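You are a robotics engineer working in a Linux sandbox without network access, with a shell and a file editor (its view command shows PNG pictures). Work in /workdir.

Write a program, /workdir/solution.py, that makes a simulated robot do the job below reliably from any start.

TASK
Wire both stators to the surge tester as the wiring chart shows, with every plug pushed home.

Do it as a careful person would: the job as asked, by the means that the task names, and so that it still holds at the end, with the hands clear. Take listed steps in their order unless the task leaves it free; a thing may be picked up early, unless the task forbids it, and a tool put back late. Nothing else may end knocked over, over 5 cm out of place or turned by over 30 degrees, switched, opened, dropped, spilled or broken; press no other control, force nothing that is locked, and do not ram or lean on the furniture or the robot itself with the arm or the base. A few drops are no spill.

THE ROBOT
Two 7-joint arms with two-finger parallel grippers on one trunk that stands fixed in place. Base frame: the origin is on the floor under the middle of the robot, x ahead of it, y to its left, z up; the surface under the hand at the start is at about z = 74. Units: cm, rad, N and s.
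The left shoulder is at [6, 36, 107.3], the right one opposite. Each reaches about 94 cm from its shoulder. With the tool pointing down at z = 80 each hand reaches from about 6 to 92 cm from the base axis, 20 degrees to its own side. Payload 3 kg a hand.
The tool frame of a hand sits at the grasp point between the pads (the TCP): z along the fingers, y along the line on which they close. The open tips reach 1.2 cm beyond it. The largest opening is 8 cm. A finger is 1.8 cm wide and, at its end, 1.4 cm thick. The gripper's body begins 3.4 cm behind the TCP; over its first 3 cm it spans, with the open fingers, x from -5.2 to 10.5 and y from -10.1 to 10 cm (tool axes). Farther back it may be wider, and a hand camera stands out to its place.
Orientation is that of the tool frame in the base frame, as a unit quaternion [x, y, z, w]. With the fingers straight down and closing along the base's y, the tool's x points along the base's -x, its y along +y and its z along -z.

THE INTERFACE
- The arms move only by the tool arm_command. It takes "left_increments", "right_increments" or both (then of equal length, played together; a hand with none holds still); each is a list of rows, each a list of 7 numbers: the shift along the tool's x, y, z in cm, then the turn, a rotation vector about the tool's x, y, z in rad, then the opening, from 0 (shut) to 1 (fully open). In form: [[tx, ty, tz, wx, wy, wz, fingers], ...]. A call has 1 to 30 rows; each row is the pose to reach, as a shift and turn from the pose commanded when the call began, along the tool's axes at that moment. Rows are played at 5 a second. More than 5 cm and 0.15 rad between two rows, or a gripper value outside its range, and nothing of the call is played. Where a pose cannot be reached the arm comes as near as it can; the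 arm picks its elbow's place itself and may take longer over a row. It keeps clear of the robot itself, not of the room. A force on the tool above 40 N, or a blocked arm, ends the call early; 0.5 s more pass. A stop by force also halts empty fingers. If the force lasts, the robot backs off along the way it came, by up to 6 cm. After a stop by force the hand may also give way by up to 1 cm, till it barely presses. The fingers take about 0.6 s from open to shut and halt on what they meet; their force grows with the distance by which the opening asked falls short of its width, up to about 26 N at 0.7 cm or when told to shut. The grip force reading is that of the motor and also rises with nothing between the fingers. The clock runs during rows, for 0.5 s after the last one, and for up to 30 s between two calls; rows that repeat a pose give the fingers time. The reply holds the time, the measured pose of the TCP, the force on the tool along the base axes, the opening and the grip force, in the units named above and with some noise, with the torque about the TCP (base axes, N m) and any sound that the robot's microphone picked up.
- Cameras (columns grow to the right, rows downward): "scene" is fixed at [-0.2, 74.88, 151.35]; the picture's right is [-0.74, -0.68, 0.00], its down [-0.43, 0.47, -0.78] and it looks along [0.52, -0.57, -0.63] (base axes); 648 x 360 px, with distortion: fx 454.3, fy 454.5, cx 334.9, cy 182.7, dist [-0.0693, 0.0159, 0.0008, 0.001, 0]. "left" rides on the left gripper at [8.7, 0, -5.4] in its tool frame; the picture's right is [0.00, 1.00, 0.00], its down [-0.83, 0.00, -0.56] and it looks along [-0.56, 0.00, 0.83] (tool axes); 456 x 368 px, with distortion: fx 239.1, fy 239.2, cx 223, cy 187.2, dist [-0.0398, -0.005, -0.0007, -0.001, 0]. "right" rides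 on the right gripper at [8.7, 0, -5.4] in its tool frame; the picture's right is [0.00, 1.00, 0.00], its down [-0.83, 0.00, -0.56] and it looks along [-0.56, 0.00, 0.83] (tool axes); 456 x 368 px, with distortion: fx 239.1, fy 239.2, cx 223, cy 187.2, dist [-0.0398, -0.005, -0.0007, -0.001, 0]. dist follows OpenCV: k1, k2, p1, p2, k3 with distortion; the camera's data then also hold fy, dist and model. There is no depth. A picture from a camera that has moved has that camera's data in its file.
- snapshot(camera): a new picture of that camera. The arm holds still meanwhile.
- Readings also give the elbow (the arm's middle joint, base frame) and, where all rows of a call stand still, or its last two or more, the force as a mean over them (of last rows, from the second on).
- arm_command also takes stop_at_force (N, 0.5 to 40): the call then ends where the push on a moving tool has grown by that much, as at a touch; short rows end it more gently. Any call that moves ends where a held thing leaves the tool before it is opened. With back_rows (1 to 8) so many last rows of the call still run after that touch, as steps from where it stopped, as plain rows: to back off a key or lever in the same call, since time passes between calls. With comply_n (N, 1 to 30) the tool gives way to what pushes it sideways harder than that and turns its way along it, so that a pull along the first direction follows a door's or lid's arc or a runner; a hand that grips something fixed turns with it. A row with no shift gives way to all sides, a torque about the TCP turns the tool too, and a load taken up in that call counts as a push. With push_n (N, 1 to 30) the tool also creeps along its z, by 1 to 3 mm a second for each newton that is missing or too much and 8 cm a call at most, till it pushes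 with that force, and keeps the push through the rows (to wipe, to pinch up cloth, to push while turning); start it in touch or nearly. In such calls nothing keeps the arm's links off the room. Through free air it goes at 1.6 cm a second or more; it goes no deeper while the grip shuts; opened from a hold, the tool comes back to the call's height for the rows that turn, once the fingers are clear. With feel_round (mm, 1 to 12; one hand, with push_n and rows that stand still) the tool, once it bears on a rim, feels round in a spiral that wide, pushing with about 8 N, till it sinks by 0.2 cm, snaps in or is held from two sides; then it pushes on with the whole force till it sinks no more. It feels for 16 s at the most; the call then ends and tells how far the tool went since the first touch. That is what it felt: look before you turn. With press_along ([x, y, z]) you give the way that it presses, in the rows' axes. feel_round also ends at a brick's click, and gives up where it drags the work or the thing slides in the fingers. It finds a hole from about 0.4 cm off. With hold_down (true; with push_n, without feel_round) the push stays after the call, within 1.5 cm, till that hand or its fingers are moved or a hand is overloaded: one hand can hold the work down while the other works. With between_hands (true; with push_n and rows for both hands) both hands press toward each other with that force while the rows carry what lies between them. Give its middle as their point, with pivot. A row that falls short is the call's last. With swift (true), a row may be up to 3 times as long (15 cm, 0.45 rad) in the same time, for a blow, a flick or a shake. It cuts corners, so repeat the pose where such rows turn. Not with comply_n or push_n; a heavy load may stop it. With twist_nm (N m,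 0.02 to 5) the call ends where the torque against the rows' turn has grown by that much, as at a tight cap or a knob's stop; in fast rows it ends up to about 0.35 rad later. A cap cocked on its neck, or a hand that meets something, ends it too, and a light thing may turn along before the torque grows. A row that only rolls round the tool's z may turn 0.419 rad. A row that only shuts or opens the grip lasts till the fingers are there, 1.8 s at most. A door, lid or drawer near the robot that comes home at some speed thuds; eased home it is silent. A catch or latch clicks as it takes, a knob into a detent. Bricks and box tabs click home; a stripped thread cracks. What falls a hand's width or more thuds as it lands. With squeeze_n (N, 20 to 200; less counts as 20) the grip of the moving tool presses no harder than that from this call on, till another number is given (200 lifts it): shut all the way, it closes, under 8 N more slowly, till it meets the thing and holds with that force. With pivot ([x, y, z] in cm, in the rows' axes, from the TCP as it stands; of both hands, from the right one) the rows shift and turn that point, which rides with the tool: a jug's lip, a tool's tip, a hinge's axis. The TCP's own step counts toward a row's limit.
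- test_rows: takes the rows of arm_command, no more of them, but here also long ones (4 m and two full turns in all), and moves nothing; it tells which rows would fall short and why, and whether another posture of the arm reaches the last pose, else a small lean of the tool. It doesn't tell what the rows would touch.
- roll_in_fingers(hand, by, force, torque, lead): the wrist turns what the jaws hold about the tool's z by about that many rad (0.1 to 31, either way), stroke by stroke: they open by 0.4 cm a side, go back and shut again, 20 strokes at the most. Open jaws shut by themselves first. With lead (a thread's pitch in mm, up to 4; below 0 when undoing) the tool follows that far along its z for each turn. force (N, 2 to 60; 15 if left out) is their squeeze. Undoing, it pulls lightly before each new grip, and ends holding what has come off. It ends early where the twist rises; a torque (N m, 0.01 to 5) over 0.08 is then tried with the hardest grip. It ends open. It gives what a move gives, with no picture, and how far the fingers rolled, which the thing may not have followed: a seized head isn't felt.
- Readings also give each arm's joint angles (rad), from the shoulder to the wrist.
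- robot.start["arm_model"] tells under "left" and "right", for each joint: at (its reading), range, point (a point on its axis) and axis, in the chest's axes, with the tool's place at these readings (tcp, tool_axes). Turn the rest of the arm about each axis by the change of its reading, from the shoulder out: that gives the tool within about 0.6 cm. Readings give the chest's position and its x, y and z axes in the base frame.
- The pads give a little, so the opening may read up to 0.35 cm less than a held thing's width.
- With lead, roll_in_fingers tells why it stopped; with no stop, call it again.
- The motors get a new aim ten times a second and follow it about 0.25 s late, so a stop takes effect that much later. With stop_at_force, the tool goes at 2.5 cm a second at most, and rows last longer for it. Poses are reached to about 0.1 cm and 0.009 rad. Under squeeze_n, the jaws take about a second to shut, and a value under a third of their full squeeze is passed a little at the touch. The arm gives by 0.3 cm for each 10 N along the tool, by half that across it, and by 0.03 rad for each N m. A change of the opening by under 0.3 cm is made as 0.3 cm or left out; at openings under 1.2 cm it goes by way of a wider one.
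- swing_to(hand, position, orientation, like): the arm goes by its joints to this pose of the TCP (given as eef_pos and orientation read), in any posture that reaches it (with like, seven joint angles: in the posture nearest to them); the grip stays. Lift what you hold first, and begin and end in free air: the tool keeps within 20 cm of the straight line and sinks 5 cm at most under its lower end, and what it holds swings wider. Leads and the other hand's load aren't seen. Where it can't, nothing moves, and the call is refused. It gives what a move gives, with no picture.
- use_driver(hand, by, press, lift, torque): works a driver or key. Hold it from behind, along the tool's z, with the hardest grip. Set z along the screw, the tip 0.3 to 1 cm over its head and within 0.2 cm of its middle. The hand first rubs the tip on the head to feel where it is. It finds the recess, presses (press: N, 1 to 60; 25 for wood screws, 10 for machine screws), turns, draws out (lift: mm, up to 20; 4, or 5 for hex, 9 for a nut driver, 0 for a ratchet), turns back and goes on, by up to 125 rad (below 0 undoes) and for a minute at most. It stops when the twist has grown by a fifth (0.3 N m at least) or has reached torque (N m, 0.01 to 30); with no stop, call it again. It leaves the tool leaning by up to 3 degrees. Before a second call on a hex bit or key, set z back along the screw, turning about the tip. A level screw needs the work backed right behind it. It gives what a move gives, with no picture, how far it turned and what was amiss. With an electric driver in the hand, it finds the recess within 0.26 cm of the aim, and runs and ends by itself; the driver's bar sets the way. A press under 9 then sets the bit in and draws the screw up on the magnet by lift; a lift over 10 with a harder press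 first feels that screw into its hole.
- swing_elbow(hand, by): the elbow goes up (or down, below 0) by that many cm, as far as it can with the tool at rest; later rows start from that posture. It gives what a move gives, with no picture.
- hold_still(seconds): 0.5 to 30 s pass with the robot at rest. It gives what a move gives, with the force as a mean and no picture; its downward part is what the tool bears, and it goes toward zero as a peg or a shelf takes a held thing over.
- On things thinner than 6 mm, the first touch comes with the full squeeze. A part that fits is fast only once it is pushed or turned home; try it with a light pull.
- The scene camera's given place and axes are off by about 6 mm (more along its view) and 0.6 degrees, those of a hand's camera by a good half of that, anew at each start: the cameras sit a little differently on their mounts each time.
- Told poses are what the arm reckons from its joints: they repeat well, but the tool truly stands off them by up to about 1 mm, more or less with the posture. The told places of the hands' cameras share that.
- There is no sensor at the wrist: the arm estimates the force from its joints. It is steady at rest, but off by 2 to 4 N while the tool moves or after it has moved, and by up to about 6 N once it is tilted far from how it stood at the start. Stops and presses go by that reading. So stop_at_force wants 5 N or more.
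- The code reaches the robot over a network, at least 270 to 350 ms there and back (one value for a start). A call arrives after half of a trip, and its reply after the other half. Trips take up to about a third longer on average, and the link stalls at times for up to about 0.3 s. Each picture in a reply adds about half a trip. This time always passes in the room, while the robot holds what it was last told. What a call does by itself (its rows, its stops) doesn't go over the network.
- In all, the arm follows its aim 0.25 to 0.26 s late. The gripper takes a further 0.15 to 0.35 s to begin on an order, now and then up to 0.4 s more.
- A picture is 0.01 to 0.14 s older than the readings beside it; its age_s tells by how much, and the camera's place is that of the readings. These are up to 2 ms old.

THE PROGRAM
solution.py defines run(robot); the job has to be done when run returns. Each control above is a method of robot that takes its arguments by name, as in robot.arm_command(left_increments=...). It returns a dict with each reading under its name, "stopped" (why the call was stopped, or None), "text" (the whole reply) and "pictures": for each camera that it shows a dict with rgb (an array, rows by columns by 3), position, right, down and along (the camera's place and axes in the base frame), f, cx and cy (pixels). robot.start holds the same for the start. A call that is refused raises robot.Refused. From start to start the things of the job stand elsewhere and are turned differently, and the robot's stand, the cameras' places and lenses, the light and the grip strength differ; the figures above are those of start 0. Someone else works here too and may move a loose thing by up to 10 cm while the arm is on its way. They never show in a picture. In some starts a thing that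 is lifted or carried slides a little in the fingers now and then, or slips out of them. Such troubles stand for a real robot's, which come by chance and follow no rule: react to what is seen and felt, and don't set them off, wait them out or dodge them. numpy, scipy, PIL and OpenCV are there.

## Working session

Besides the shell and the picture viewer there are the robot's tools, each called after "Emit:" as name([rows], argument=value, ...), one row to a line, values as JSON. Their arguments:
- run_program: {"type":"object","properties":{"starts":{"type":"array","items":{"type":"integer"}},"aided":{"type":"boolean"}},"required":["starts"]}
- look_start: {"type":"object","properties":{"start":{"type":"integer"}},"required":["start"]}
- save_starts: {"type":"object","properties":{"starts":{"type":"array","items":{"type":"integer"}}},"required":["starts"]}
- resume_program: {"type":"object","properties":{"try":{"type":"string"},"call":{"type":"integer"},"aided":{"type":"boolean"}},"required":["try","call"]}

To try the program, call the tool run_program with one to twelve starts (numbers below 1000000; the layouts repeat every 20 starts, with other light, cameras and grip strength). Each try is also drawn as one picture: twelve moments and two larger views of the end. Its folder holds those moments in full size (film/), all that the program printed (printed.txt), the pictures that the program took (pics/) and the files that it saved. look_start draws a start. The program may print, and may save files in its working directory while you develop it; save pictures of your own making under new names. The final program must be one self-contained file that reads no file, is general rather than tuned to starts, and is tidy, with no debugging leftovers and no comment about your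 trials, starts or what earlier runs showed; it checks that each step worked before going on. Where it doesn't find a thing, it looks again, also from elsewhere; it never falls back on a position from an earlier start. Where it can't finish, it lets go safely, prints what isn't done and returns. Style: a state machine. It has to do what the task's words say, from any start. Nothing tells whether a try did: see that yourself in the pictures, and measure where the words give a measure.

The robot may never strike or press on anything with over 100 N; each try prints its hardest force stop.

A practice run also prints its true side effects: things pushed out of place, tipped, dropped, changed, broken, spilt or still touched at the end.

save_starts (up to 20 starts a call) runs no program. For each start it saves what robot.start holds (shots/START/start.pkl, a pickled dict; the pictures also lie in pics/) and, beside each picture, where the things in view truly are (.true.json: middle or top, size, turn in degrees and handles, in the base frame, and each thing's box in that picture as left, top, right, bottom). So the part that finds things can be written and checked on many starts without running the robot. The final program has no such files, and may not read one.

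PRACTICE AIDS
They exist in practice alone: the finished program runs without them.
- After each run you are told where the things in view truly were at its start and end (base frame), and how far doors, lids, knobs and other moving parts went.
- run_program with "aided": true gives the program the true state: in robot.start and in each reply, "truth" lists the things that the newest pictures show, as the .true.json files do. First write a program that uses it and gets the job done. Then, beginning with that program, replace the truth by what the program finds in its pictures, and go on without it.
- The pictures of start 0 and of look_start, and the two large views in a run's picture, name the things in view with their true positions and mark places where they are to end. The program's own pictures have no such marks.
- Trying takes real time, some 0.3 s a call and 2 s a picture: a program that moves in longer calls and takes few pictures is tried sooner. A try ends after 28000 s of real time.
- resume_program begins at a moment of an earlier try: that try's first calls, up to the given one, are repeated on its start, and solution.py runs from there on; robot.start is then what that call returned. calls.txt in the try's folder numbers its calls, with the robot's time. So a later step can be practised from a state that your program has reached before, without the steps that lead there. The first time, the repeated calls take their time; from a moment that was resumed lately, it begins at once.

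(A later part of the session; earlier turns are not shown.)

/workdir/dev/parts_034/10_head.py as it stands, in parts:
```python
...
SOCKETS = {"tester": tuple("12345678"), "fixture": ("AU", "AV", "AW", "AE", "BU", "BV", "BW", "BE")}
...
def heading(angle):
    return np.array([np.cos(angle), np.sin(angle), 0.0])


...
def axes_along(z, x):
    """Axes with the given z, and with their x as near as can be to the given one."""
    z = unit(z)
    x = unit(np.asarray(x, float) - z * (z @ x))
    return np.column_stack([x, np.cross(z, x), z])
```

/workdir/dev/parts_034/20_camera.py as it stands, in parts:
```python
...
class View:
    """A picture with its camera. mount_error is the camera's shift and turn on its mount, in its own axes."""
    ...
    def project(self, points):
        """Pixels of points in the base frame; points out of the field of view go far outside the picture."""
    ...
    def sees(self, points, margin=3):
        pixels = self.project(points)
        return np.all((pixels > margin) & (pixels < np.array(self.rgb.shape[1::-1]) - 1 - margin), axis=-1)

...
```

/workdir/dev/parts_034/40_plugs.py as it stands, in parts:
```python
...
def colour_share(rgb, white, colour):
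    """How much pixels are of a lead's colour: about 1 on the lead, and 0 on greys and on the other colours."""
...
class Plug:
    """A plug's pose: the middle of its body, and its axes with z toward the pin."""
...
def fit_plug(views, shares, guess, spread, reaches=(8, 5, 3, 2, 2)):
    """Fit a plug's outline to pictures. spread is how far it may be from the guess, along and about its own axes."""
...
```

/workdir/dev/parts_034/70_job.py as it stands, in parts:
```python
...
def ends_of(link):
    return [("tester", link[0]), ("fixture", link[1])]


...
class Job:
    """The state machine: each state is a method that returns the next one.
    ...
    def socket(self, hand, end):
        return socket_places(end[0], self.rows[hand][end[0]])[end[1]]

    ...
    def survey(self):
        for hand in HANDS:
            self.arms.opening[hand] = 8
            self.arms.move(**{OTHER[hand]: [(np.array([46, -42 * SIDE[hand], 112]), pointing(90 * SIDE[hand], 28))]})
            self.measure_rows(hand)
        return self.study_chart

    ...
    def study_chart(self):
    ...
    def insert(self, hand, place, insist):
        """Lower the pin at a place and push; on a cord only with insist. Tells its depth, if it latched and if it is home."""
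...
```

View /tmp/e0.png

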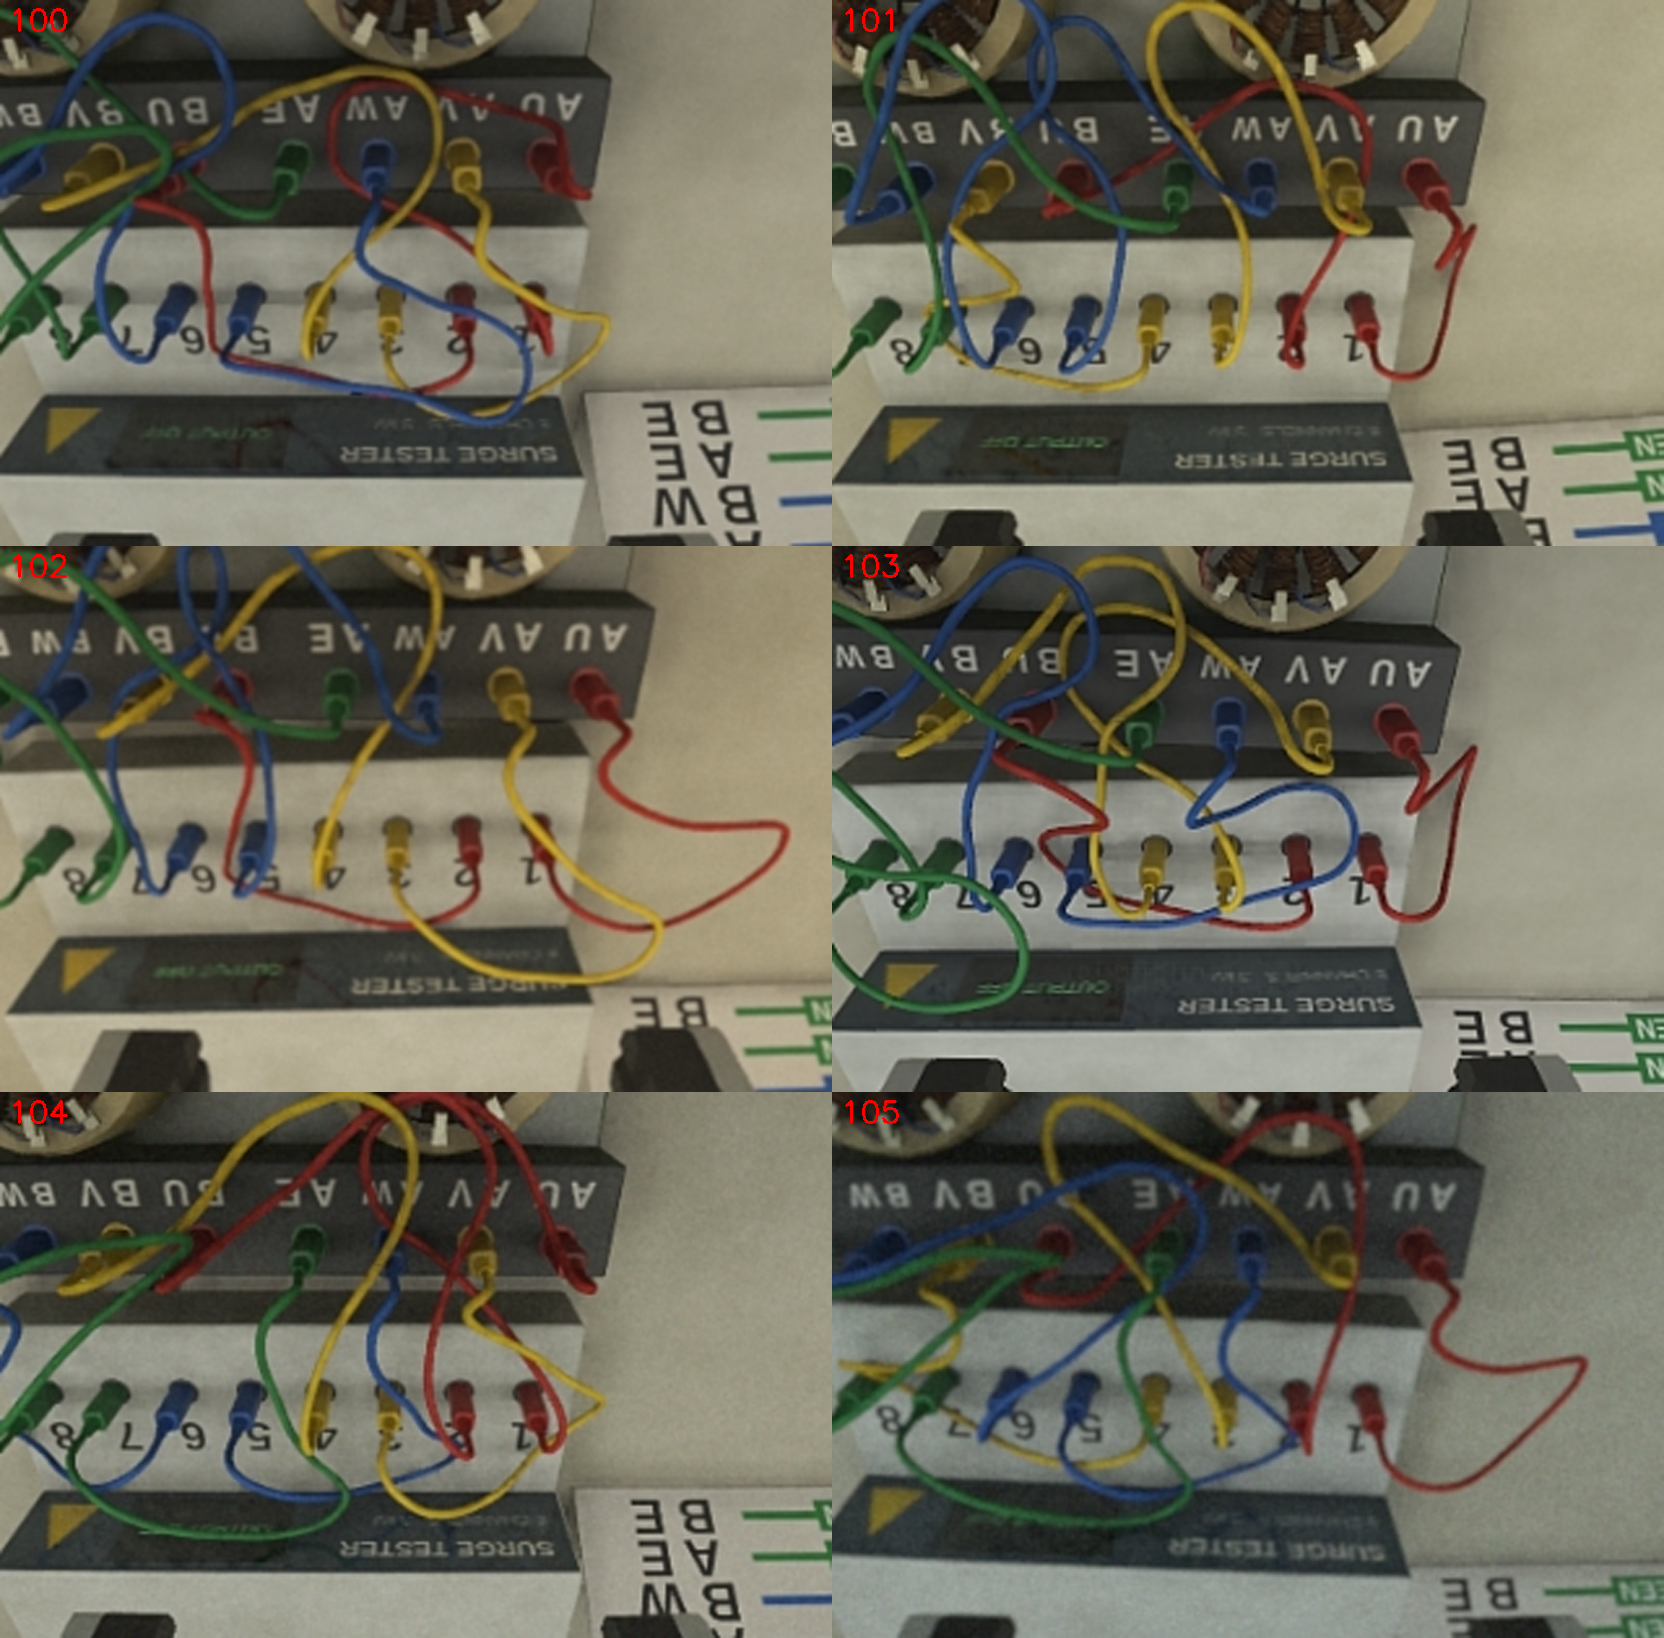

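View /tmp/e1.png

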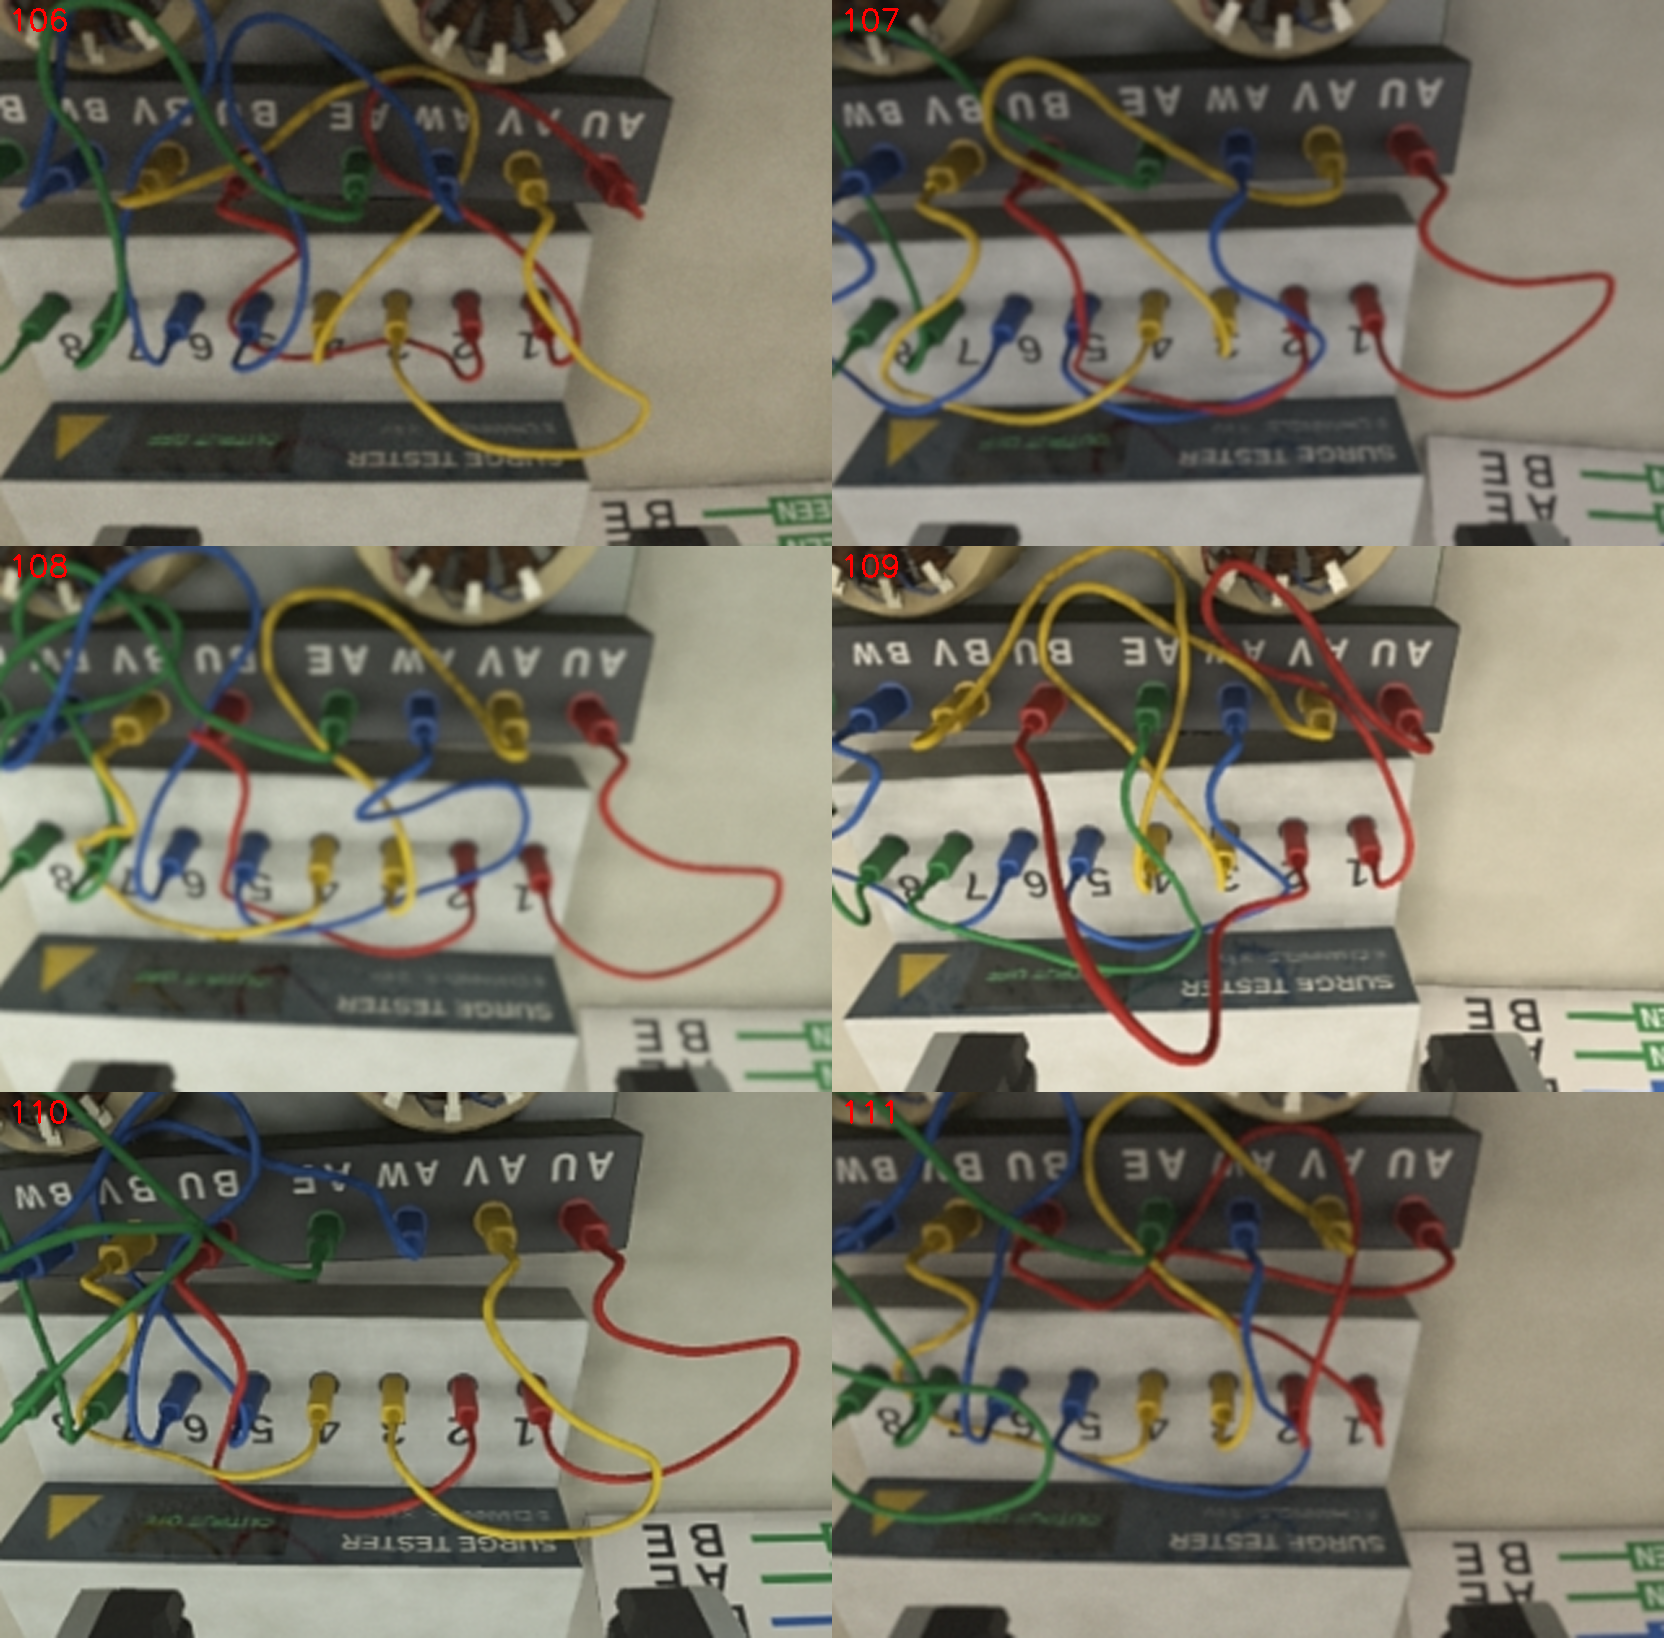

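```bash
cd /workdir/runs; cat > /tmp/h.py <<'E'
import sys; sys.dont_write_bytecode=True; sys.path.insert(0,'/workdir')
import glob,json,cv2,numpy as np, solution as s
from multiprocessing import Pool
def load(f):
    p=json.load(open(f[:-4]+'.json')); p['rgb']=cv2.imread(f)[...,::-1]; return p
def one(d):
    fs=sorted(glob.glob(d+'/pics/*.png'),key=lambda f:int(f.split('/')[-1].split('_')[0]))[3:]
    it=iter(fs)
    class R:
        start={'left_gripper_width':8,'right_gripper_width':8}
        def snapshot(r,camera):
            f=next(it); assert camera in f,f; return {'pictures':{camera:load(f)}}
    j=s.Job(R()); j.arms.move=lambda *a,**k:None; j.survey(); j.study_chart()
    views=[s.View(load(f),h,j.arms.mount_error[h]) for f in fs[-4:] for h in s.HANDS if h in f]
    z={}
    for link in j.wiring:
        sh=[s.colour_share(v.rgb,j.white[v.hand],link[2]) for v in views]
        for end in s.ends_of(link):
            so=(j.socket('left',end)+j.socket('right',end))/2; m=so+(s.PIN_LENGTH+s.BODY_LENGTH/2-s.HOME_DEPTH)*s.UP
            fits=[s.fit_plug(views,sh,s.Plug(m+dz*s.UP,s.axes_along(-s.UP,s.heading(a))),[.1,.1,.4,.01,.01,.15],(3,2,2,2)) for dz in (0,.3) for a in (0,)]
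            p=max(fits,key=lambda p:p.support); z[end]=(p.middle[2]-m[2],p.support)
    med=np.median([v[0] for v in z.values()])
    return d+' '+''.join(f"{k+1}{s.SOCKETS['fixture'][q]}{c[0]} " for k,q,c in j.wiring)+'\n   '+' | '.join(' '.join('%+.1f%s'%(10*(z[r,k][0]-med),'?' if z[r,k][1]<.35 else ' ') for k in range(8)) for r in s.SOCKETS)
for o in Pool(4).map(one,['033_start61','028_start75']+sorted(glob.glob('034_*'))): print(o)
E
timeout 500 python3 /tmp/h.py; python3 - <<'E'
import glob,cv2,numpy as np
ims=[];ch=[]
for n in range(100,112):
    fs=sorted(glob.glob(f'034_start{n}/pics/*.png'),key=lambda f:int(f.split('/')[-1].split('_')[0]))
    im=cv2.resize(cv2.imread(fs[-2])[60:250,110:400],None,fx=2,fy=2,interpolation=cv2.INTER_CUBIC); cv2.putText(im,str(n),(8,30),0,1,(0,0,255),2); ims.append(im)
    im=cv2.imread(fs[15]); cv2.putText(im,str(n),(8,30),0,1,(0,0,255),2); ch.append(im[:300])
cv2.imwrite('/tmp/e2.png',np.vstack([np.hstack(ims[i:i+3]) for i in (0,3,6,9)]))
cv2.imwrite('/tmp/e3.png',np.vstack([np.hstack(ch[i:i+4]) for i in (0,4,8)]))
E
```

```text
033_start61 1AUr 2BUr 3AVy 4BVy 5AWb 6BWb 7AEg 8BEg 
   -1.4  -1.5  -2.0  -2.6  -1.8  -1.6  -0.4  -1.4  | +0.9  +4.3  +1.8  +0.7  +0.7  +0.4  +1.3  +1.4 
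028_start75 1AUr 2BUr 3AVy 4BVy 5AWb 6BWb 7AEg 8BEg 
   -0.5  -1.1  -1.0  +3.1  -0.5  -0.5  -0.3? -0.8  | +0.2  +0.7  +3.6  +0.6? -0.2  +1.7  +2.0  +1.7 
034_start100 1AUr 2BUr 3AVy 4BVy 5AWb 6BWb 7AEg 8BEg 
   -0.2  -0.1? +0.3  -1.4  -1.6  -1.7  -1.8  -0.5  | +1.1  +1.6  +4.4  +1.8  +0.1  -0.1  +1.7  +1.9 
034_start101 1AUr 2BUr 3AVy 4BVy 5AWb 6BWb 7AEg 8BEg 
   -0.0  -0.8  -0.1  -1.2  -1.3  -1.2  -0.7  -1.3  | +1.6  +2.8  +2.9  +1.1  +1.3  +0.0  +0.9  +2.2 
034_start102 1AUr 2BUr 3AVy 4BVy 5AWb 6BWb 7AEg 8BEg 
   +0.1  -1.0  -0.2  -0.5  -1.3  -1.0  -0.1  -0.8  | +1.6  +3.7  +2.0  +2.2  +1.7  -1.2  +1.5  +2.1 
034_start103 1AUr 2BUr 3AVy 4BVy 5AWb 6BWb 7AEg 8BEg 
   -0.5  -0.6  +0.1  -0.8  -1.7  -1.1  -0.8  -1.4  | +1.1  +2.2  +2.4  +0.9  +0.6  +0.9  -0.1  +0.5 
034_start104 1AUr 2BUr 3AVy 4BVy 5AWb 6BWb 7AEg 8BEg 
   -0.2  -0.2  -0.3  +2.0  -0.9  -0.7  -0.7  -0.2  | +2.0  +3.7  -0.0? +0.9  +0.0  +1.1? +0.6  +0.6 
034_start105 1AUr 2BUr 3AVy 4BVy 5AWb 6BWb 7AEg 8BEg 
   -0.3  -0.3  -0.7  -1.5  -2.1  -0.8  +0.3  -0.7  | +1.4  +3.3  +1.9  -0.3? +0.3  +0.4? +0.8  +0.9 
034_start106 1AUr 2BUr 3AVy 4BVy 5AWb 6BWb 7AEg 8BEg 
   +1.4  -1.7  -0.3  -1.4  -2.5  -1.4  -0.7  -0.4  | +2.4  +3.7  +6.0  +2.4  +0.3  -0.6  +3.2  +3.1 
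034_start107 1AUr 2BUr 3AVy 4BVy 5AWb 6BWb 7AEg 8BEg 
   -0.3  -1.6  +0.1  -2.0  -0.6  -1.2  -1.7  -0.6  | +0.9  +1.7  +1.3  +2.1  -0.1  +2.4  +1.4  +1.6 
034_start108 1AUr 2BUr 3AVy 4BVy 5AWb 6BWb 7AEg 8BEg 
   -0.5  -3.3  -0.9  -1.8  -2.0  -2.2  -0.9  -1.4  | +1.8  +2.3  +2.1  +2.1  +1.7  +0.5  +0.8  +0.5 
034_start109 1AUr 2BUr 3AVy 4BVy 5AWb 6BWb 7AEg 8BEg 
   -0.4  -0.4  -1.0  -1.5  -1.2  -1.4  -1.0  -1.1  | +1.5  +2.8  +1.8  +0.6  +0.4  +1.4  +1.2  +2.0 
034_start110 1AUr 2BUr 3AVy 4BVy 5AWb 6BWb 7AEg 8BEg 
   -0.0  -1.9  +0.0  -1.7  -2.8? -1.6  -0.8  -0.5  | +2.2  +1.8  +1.3  +2.1  -0.4  +0.3  +2.1  +3.1 
034_start111 1AUr 2BUr 3AVy 4BVy 5AWb 6BWb 7AEg 8BEg 
   +0.8  +0.4  -0.4  -2.5  -2.0  -0.7? -0.8  -0.4  | +2.1  +4.9  +2.1  -1.1  +0.8  -1.6  +0.7  +2.1 
```

View /tmp/e2.png

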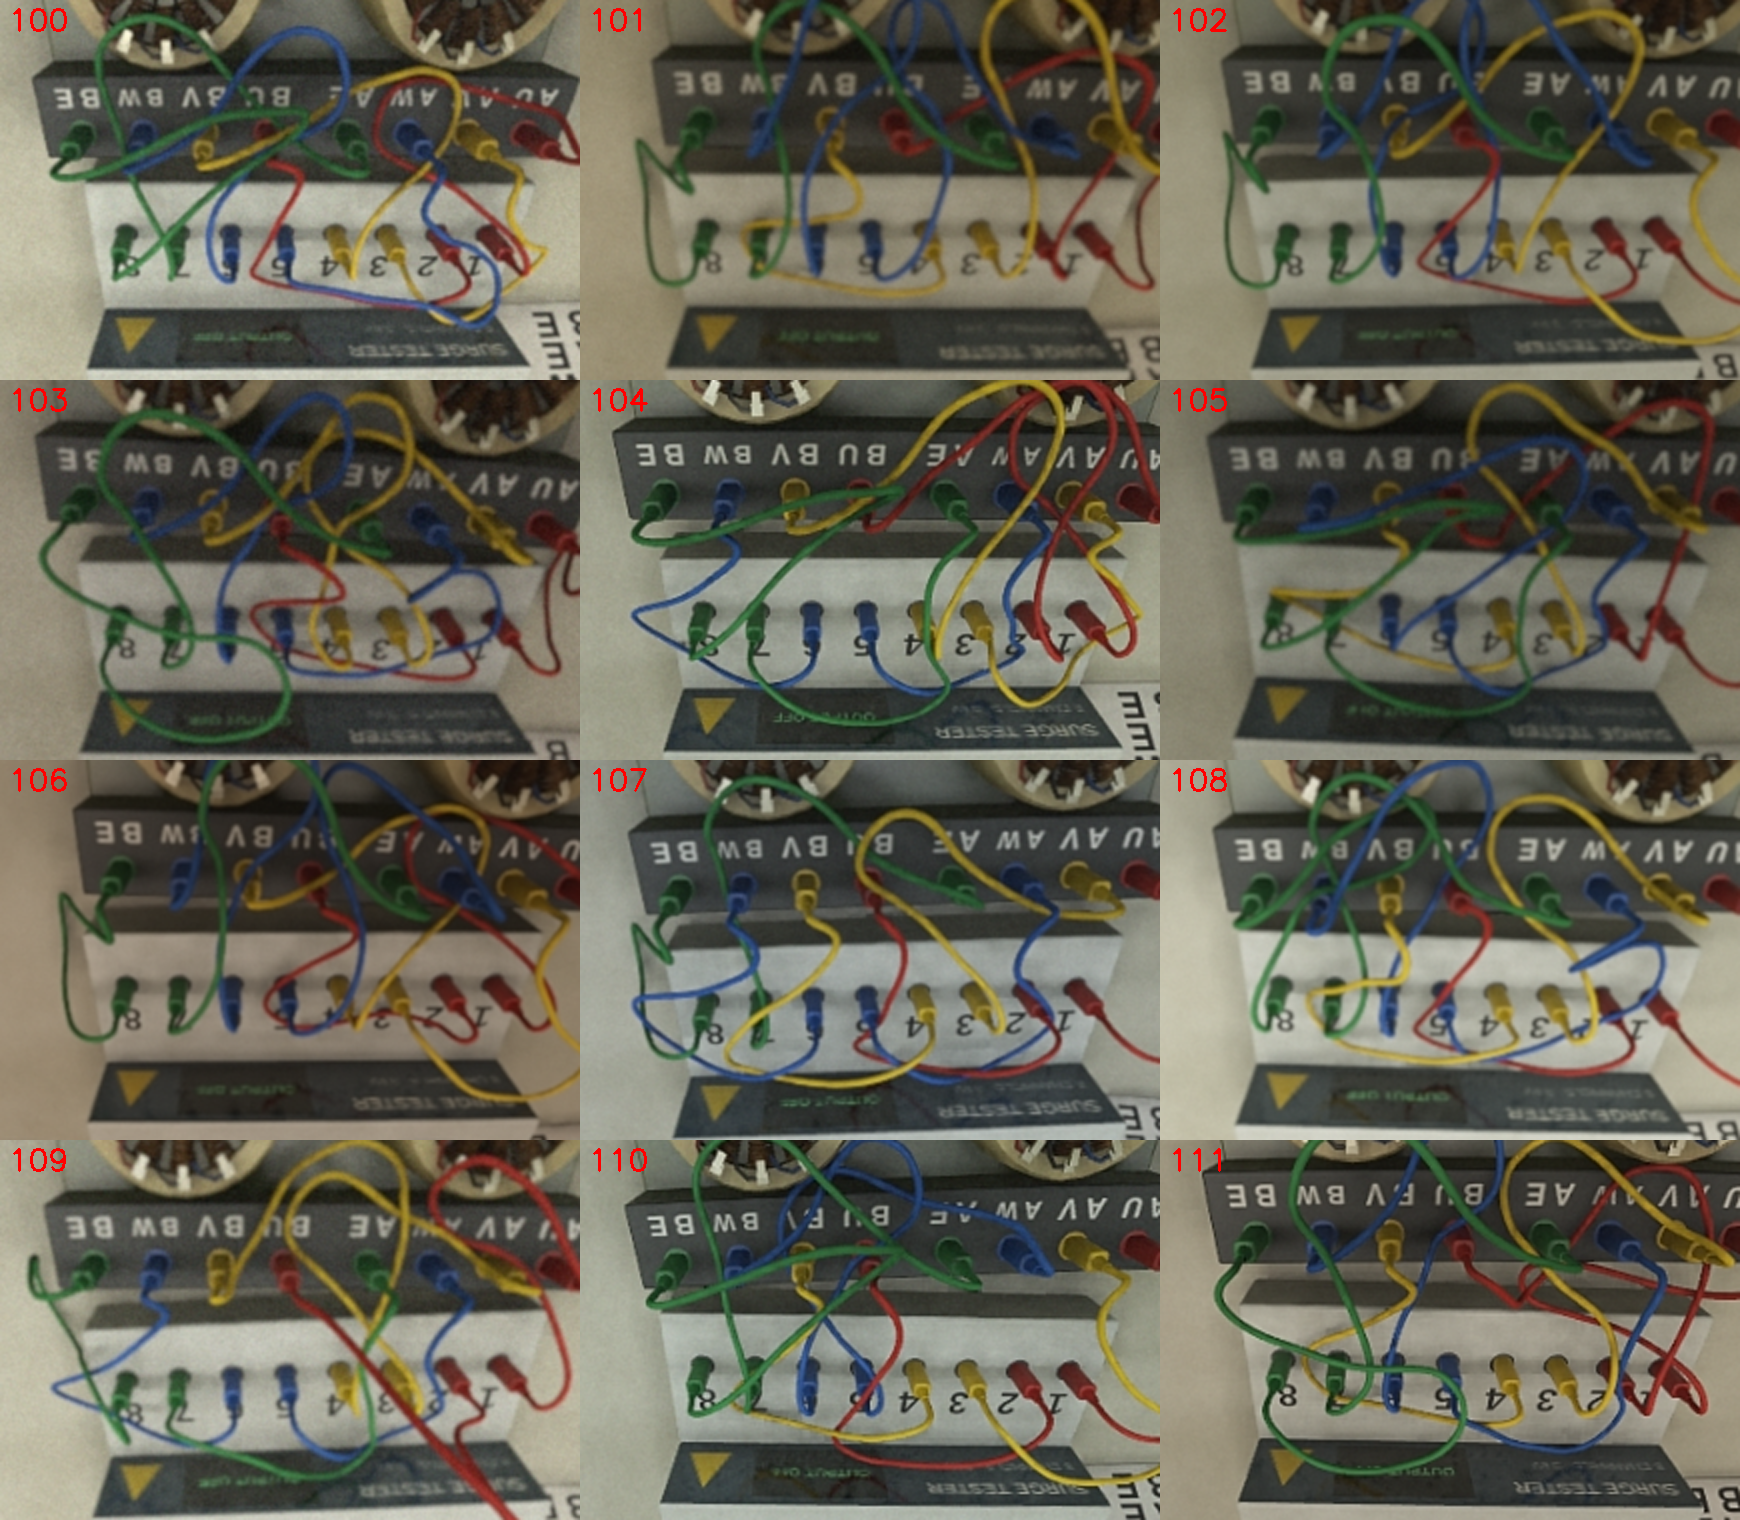

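View /tmp/e3.png

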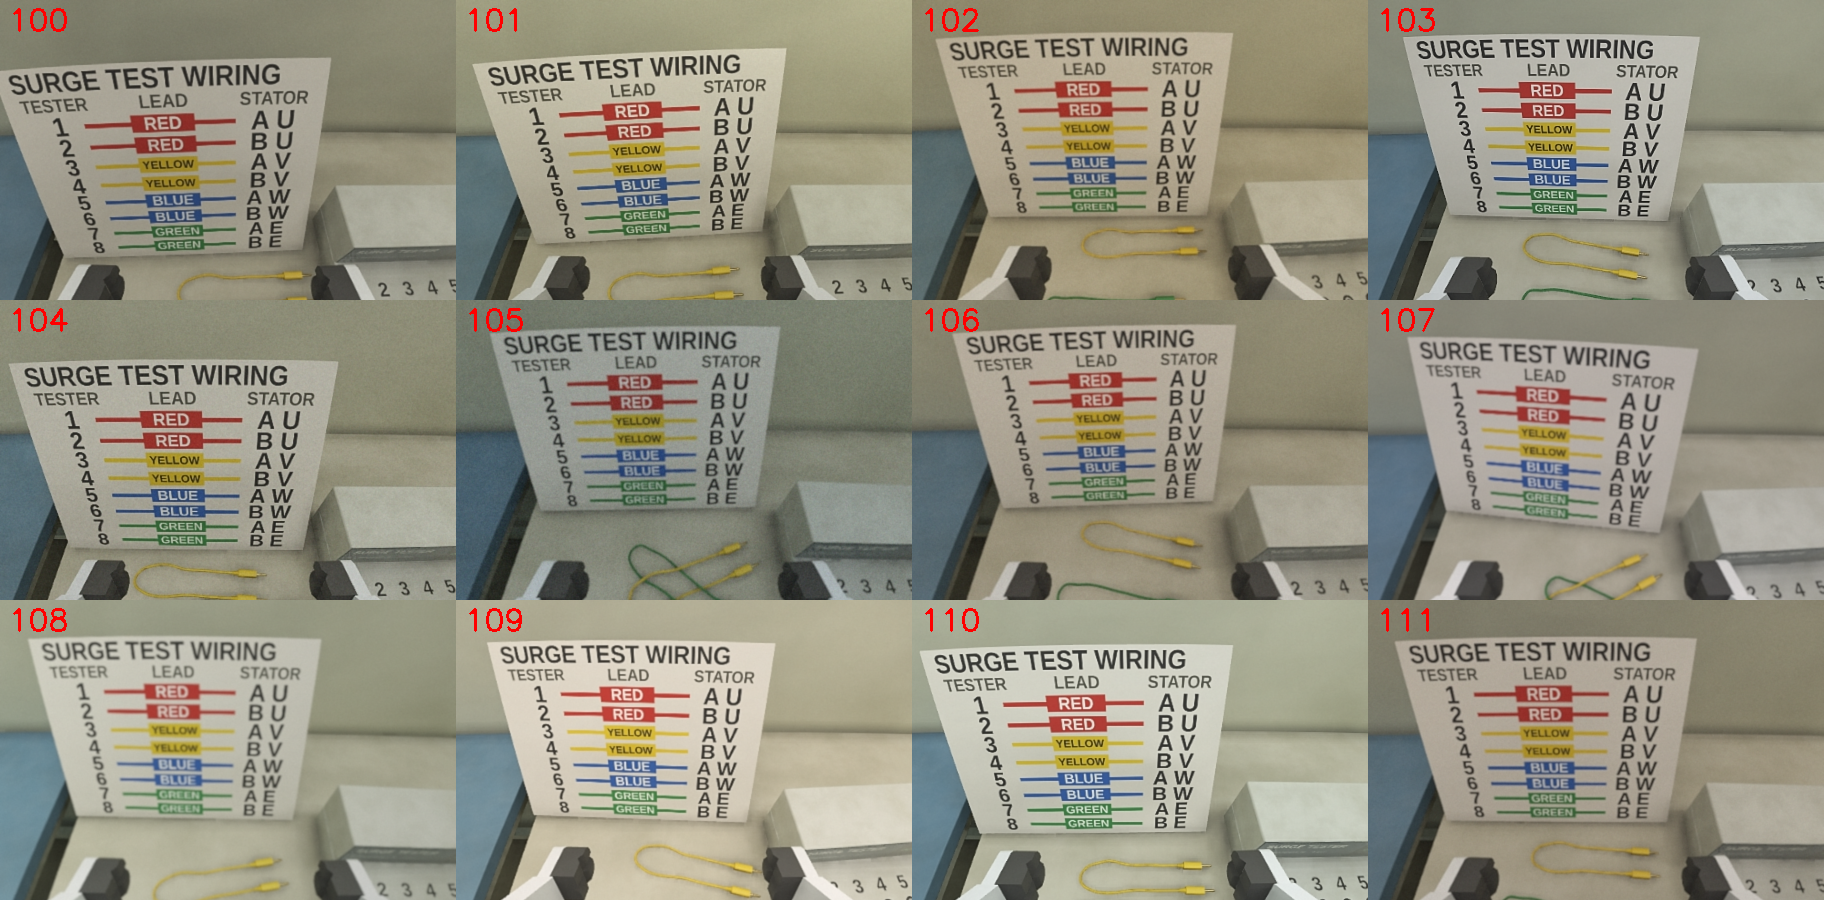

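```bash
cd /workdir/runs; cat > /tmp/z.py <<'E'
import sys; sys.dont_write_bytecode=True; sys.path.insert(0,'/workdir')
import glob,json,cv2,numpy as np, solution as s
rows=[]
for d,so in (('034_start100',(51.0,5.2,80)),('034_start106',(49.7,8.4,80)),('034_start102',(50.4,1.3,80)),('033_start61',(50.85,1.45,80))):
    fs=sorted(glob.glob(d+'/pics/*.png'),key=lambda f:int(f.split('/')[-1].split('_')[0]))[3:]
    c=[]
    for i,f in enumerate(fs):
        if i<0.62*len(fs): continue
        p=json.load(open(f[:-4]+'.json')); p['rgb']=np.zeros((368,456,3)); v=s.View(p)
        P=np.array(so)+(0,0,.8)
        if v.sees(P,45): c.append((np.linalg.norm(v.position-P),f,v.project(P),v.position))
    c.sort(key=lambda x:x[0]); pick=[]
    for x in c:
        if all(np.linalg.norm(x[3]-y[3])>2.5 for y in pick): pick.append(x)
    ims=[]
    for dist,f,(u,w),_ in pick[:5]:
        r=int(239*2.6/dist); im=cv2.getRectSubPix(cv2.imread(f),(2*r,2*r),(float(u),float(w))); im=cv2.resize(im,(340,340),interpolation=cv2.INTER_CUBIC)
        im=(255*(im/255.)**0.7).astype(np.uint8); cv2.putText(im,d[4:]+' '+f.split('/')[-1][:-4],(4,18),0,.55,(255,255,255),1); ims.append(im)
    rows.append(np.hstack(ims+[np.zeros((340,340,3),np.uint8)]*(5-len(ims))))
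cv2.imwrite('/tmp/z.png',np.vstack(rows))
E
python3 /tmp/z.py
```

```text
(no output)
```

View /tmp/z.png

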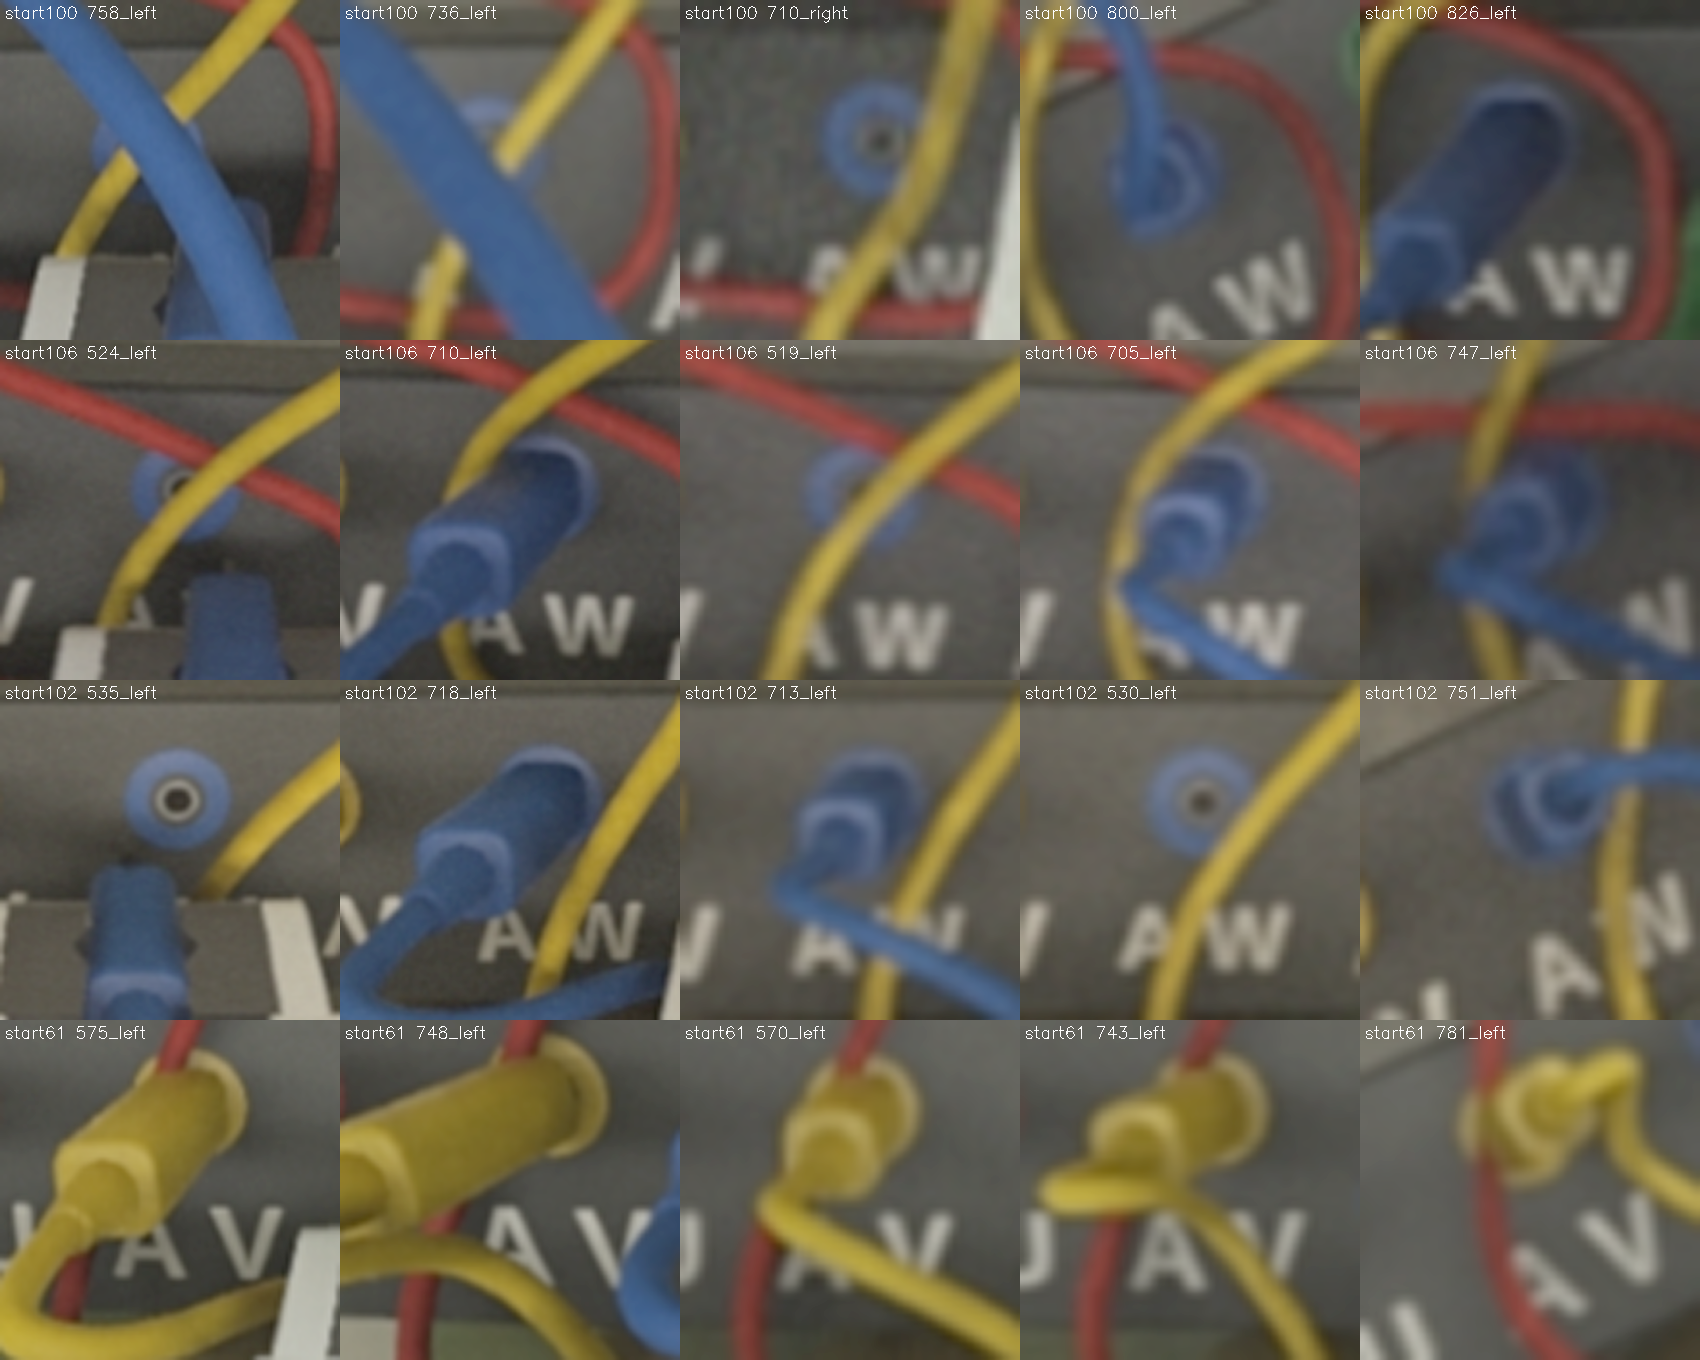

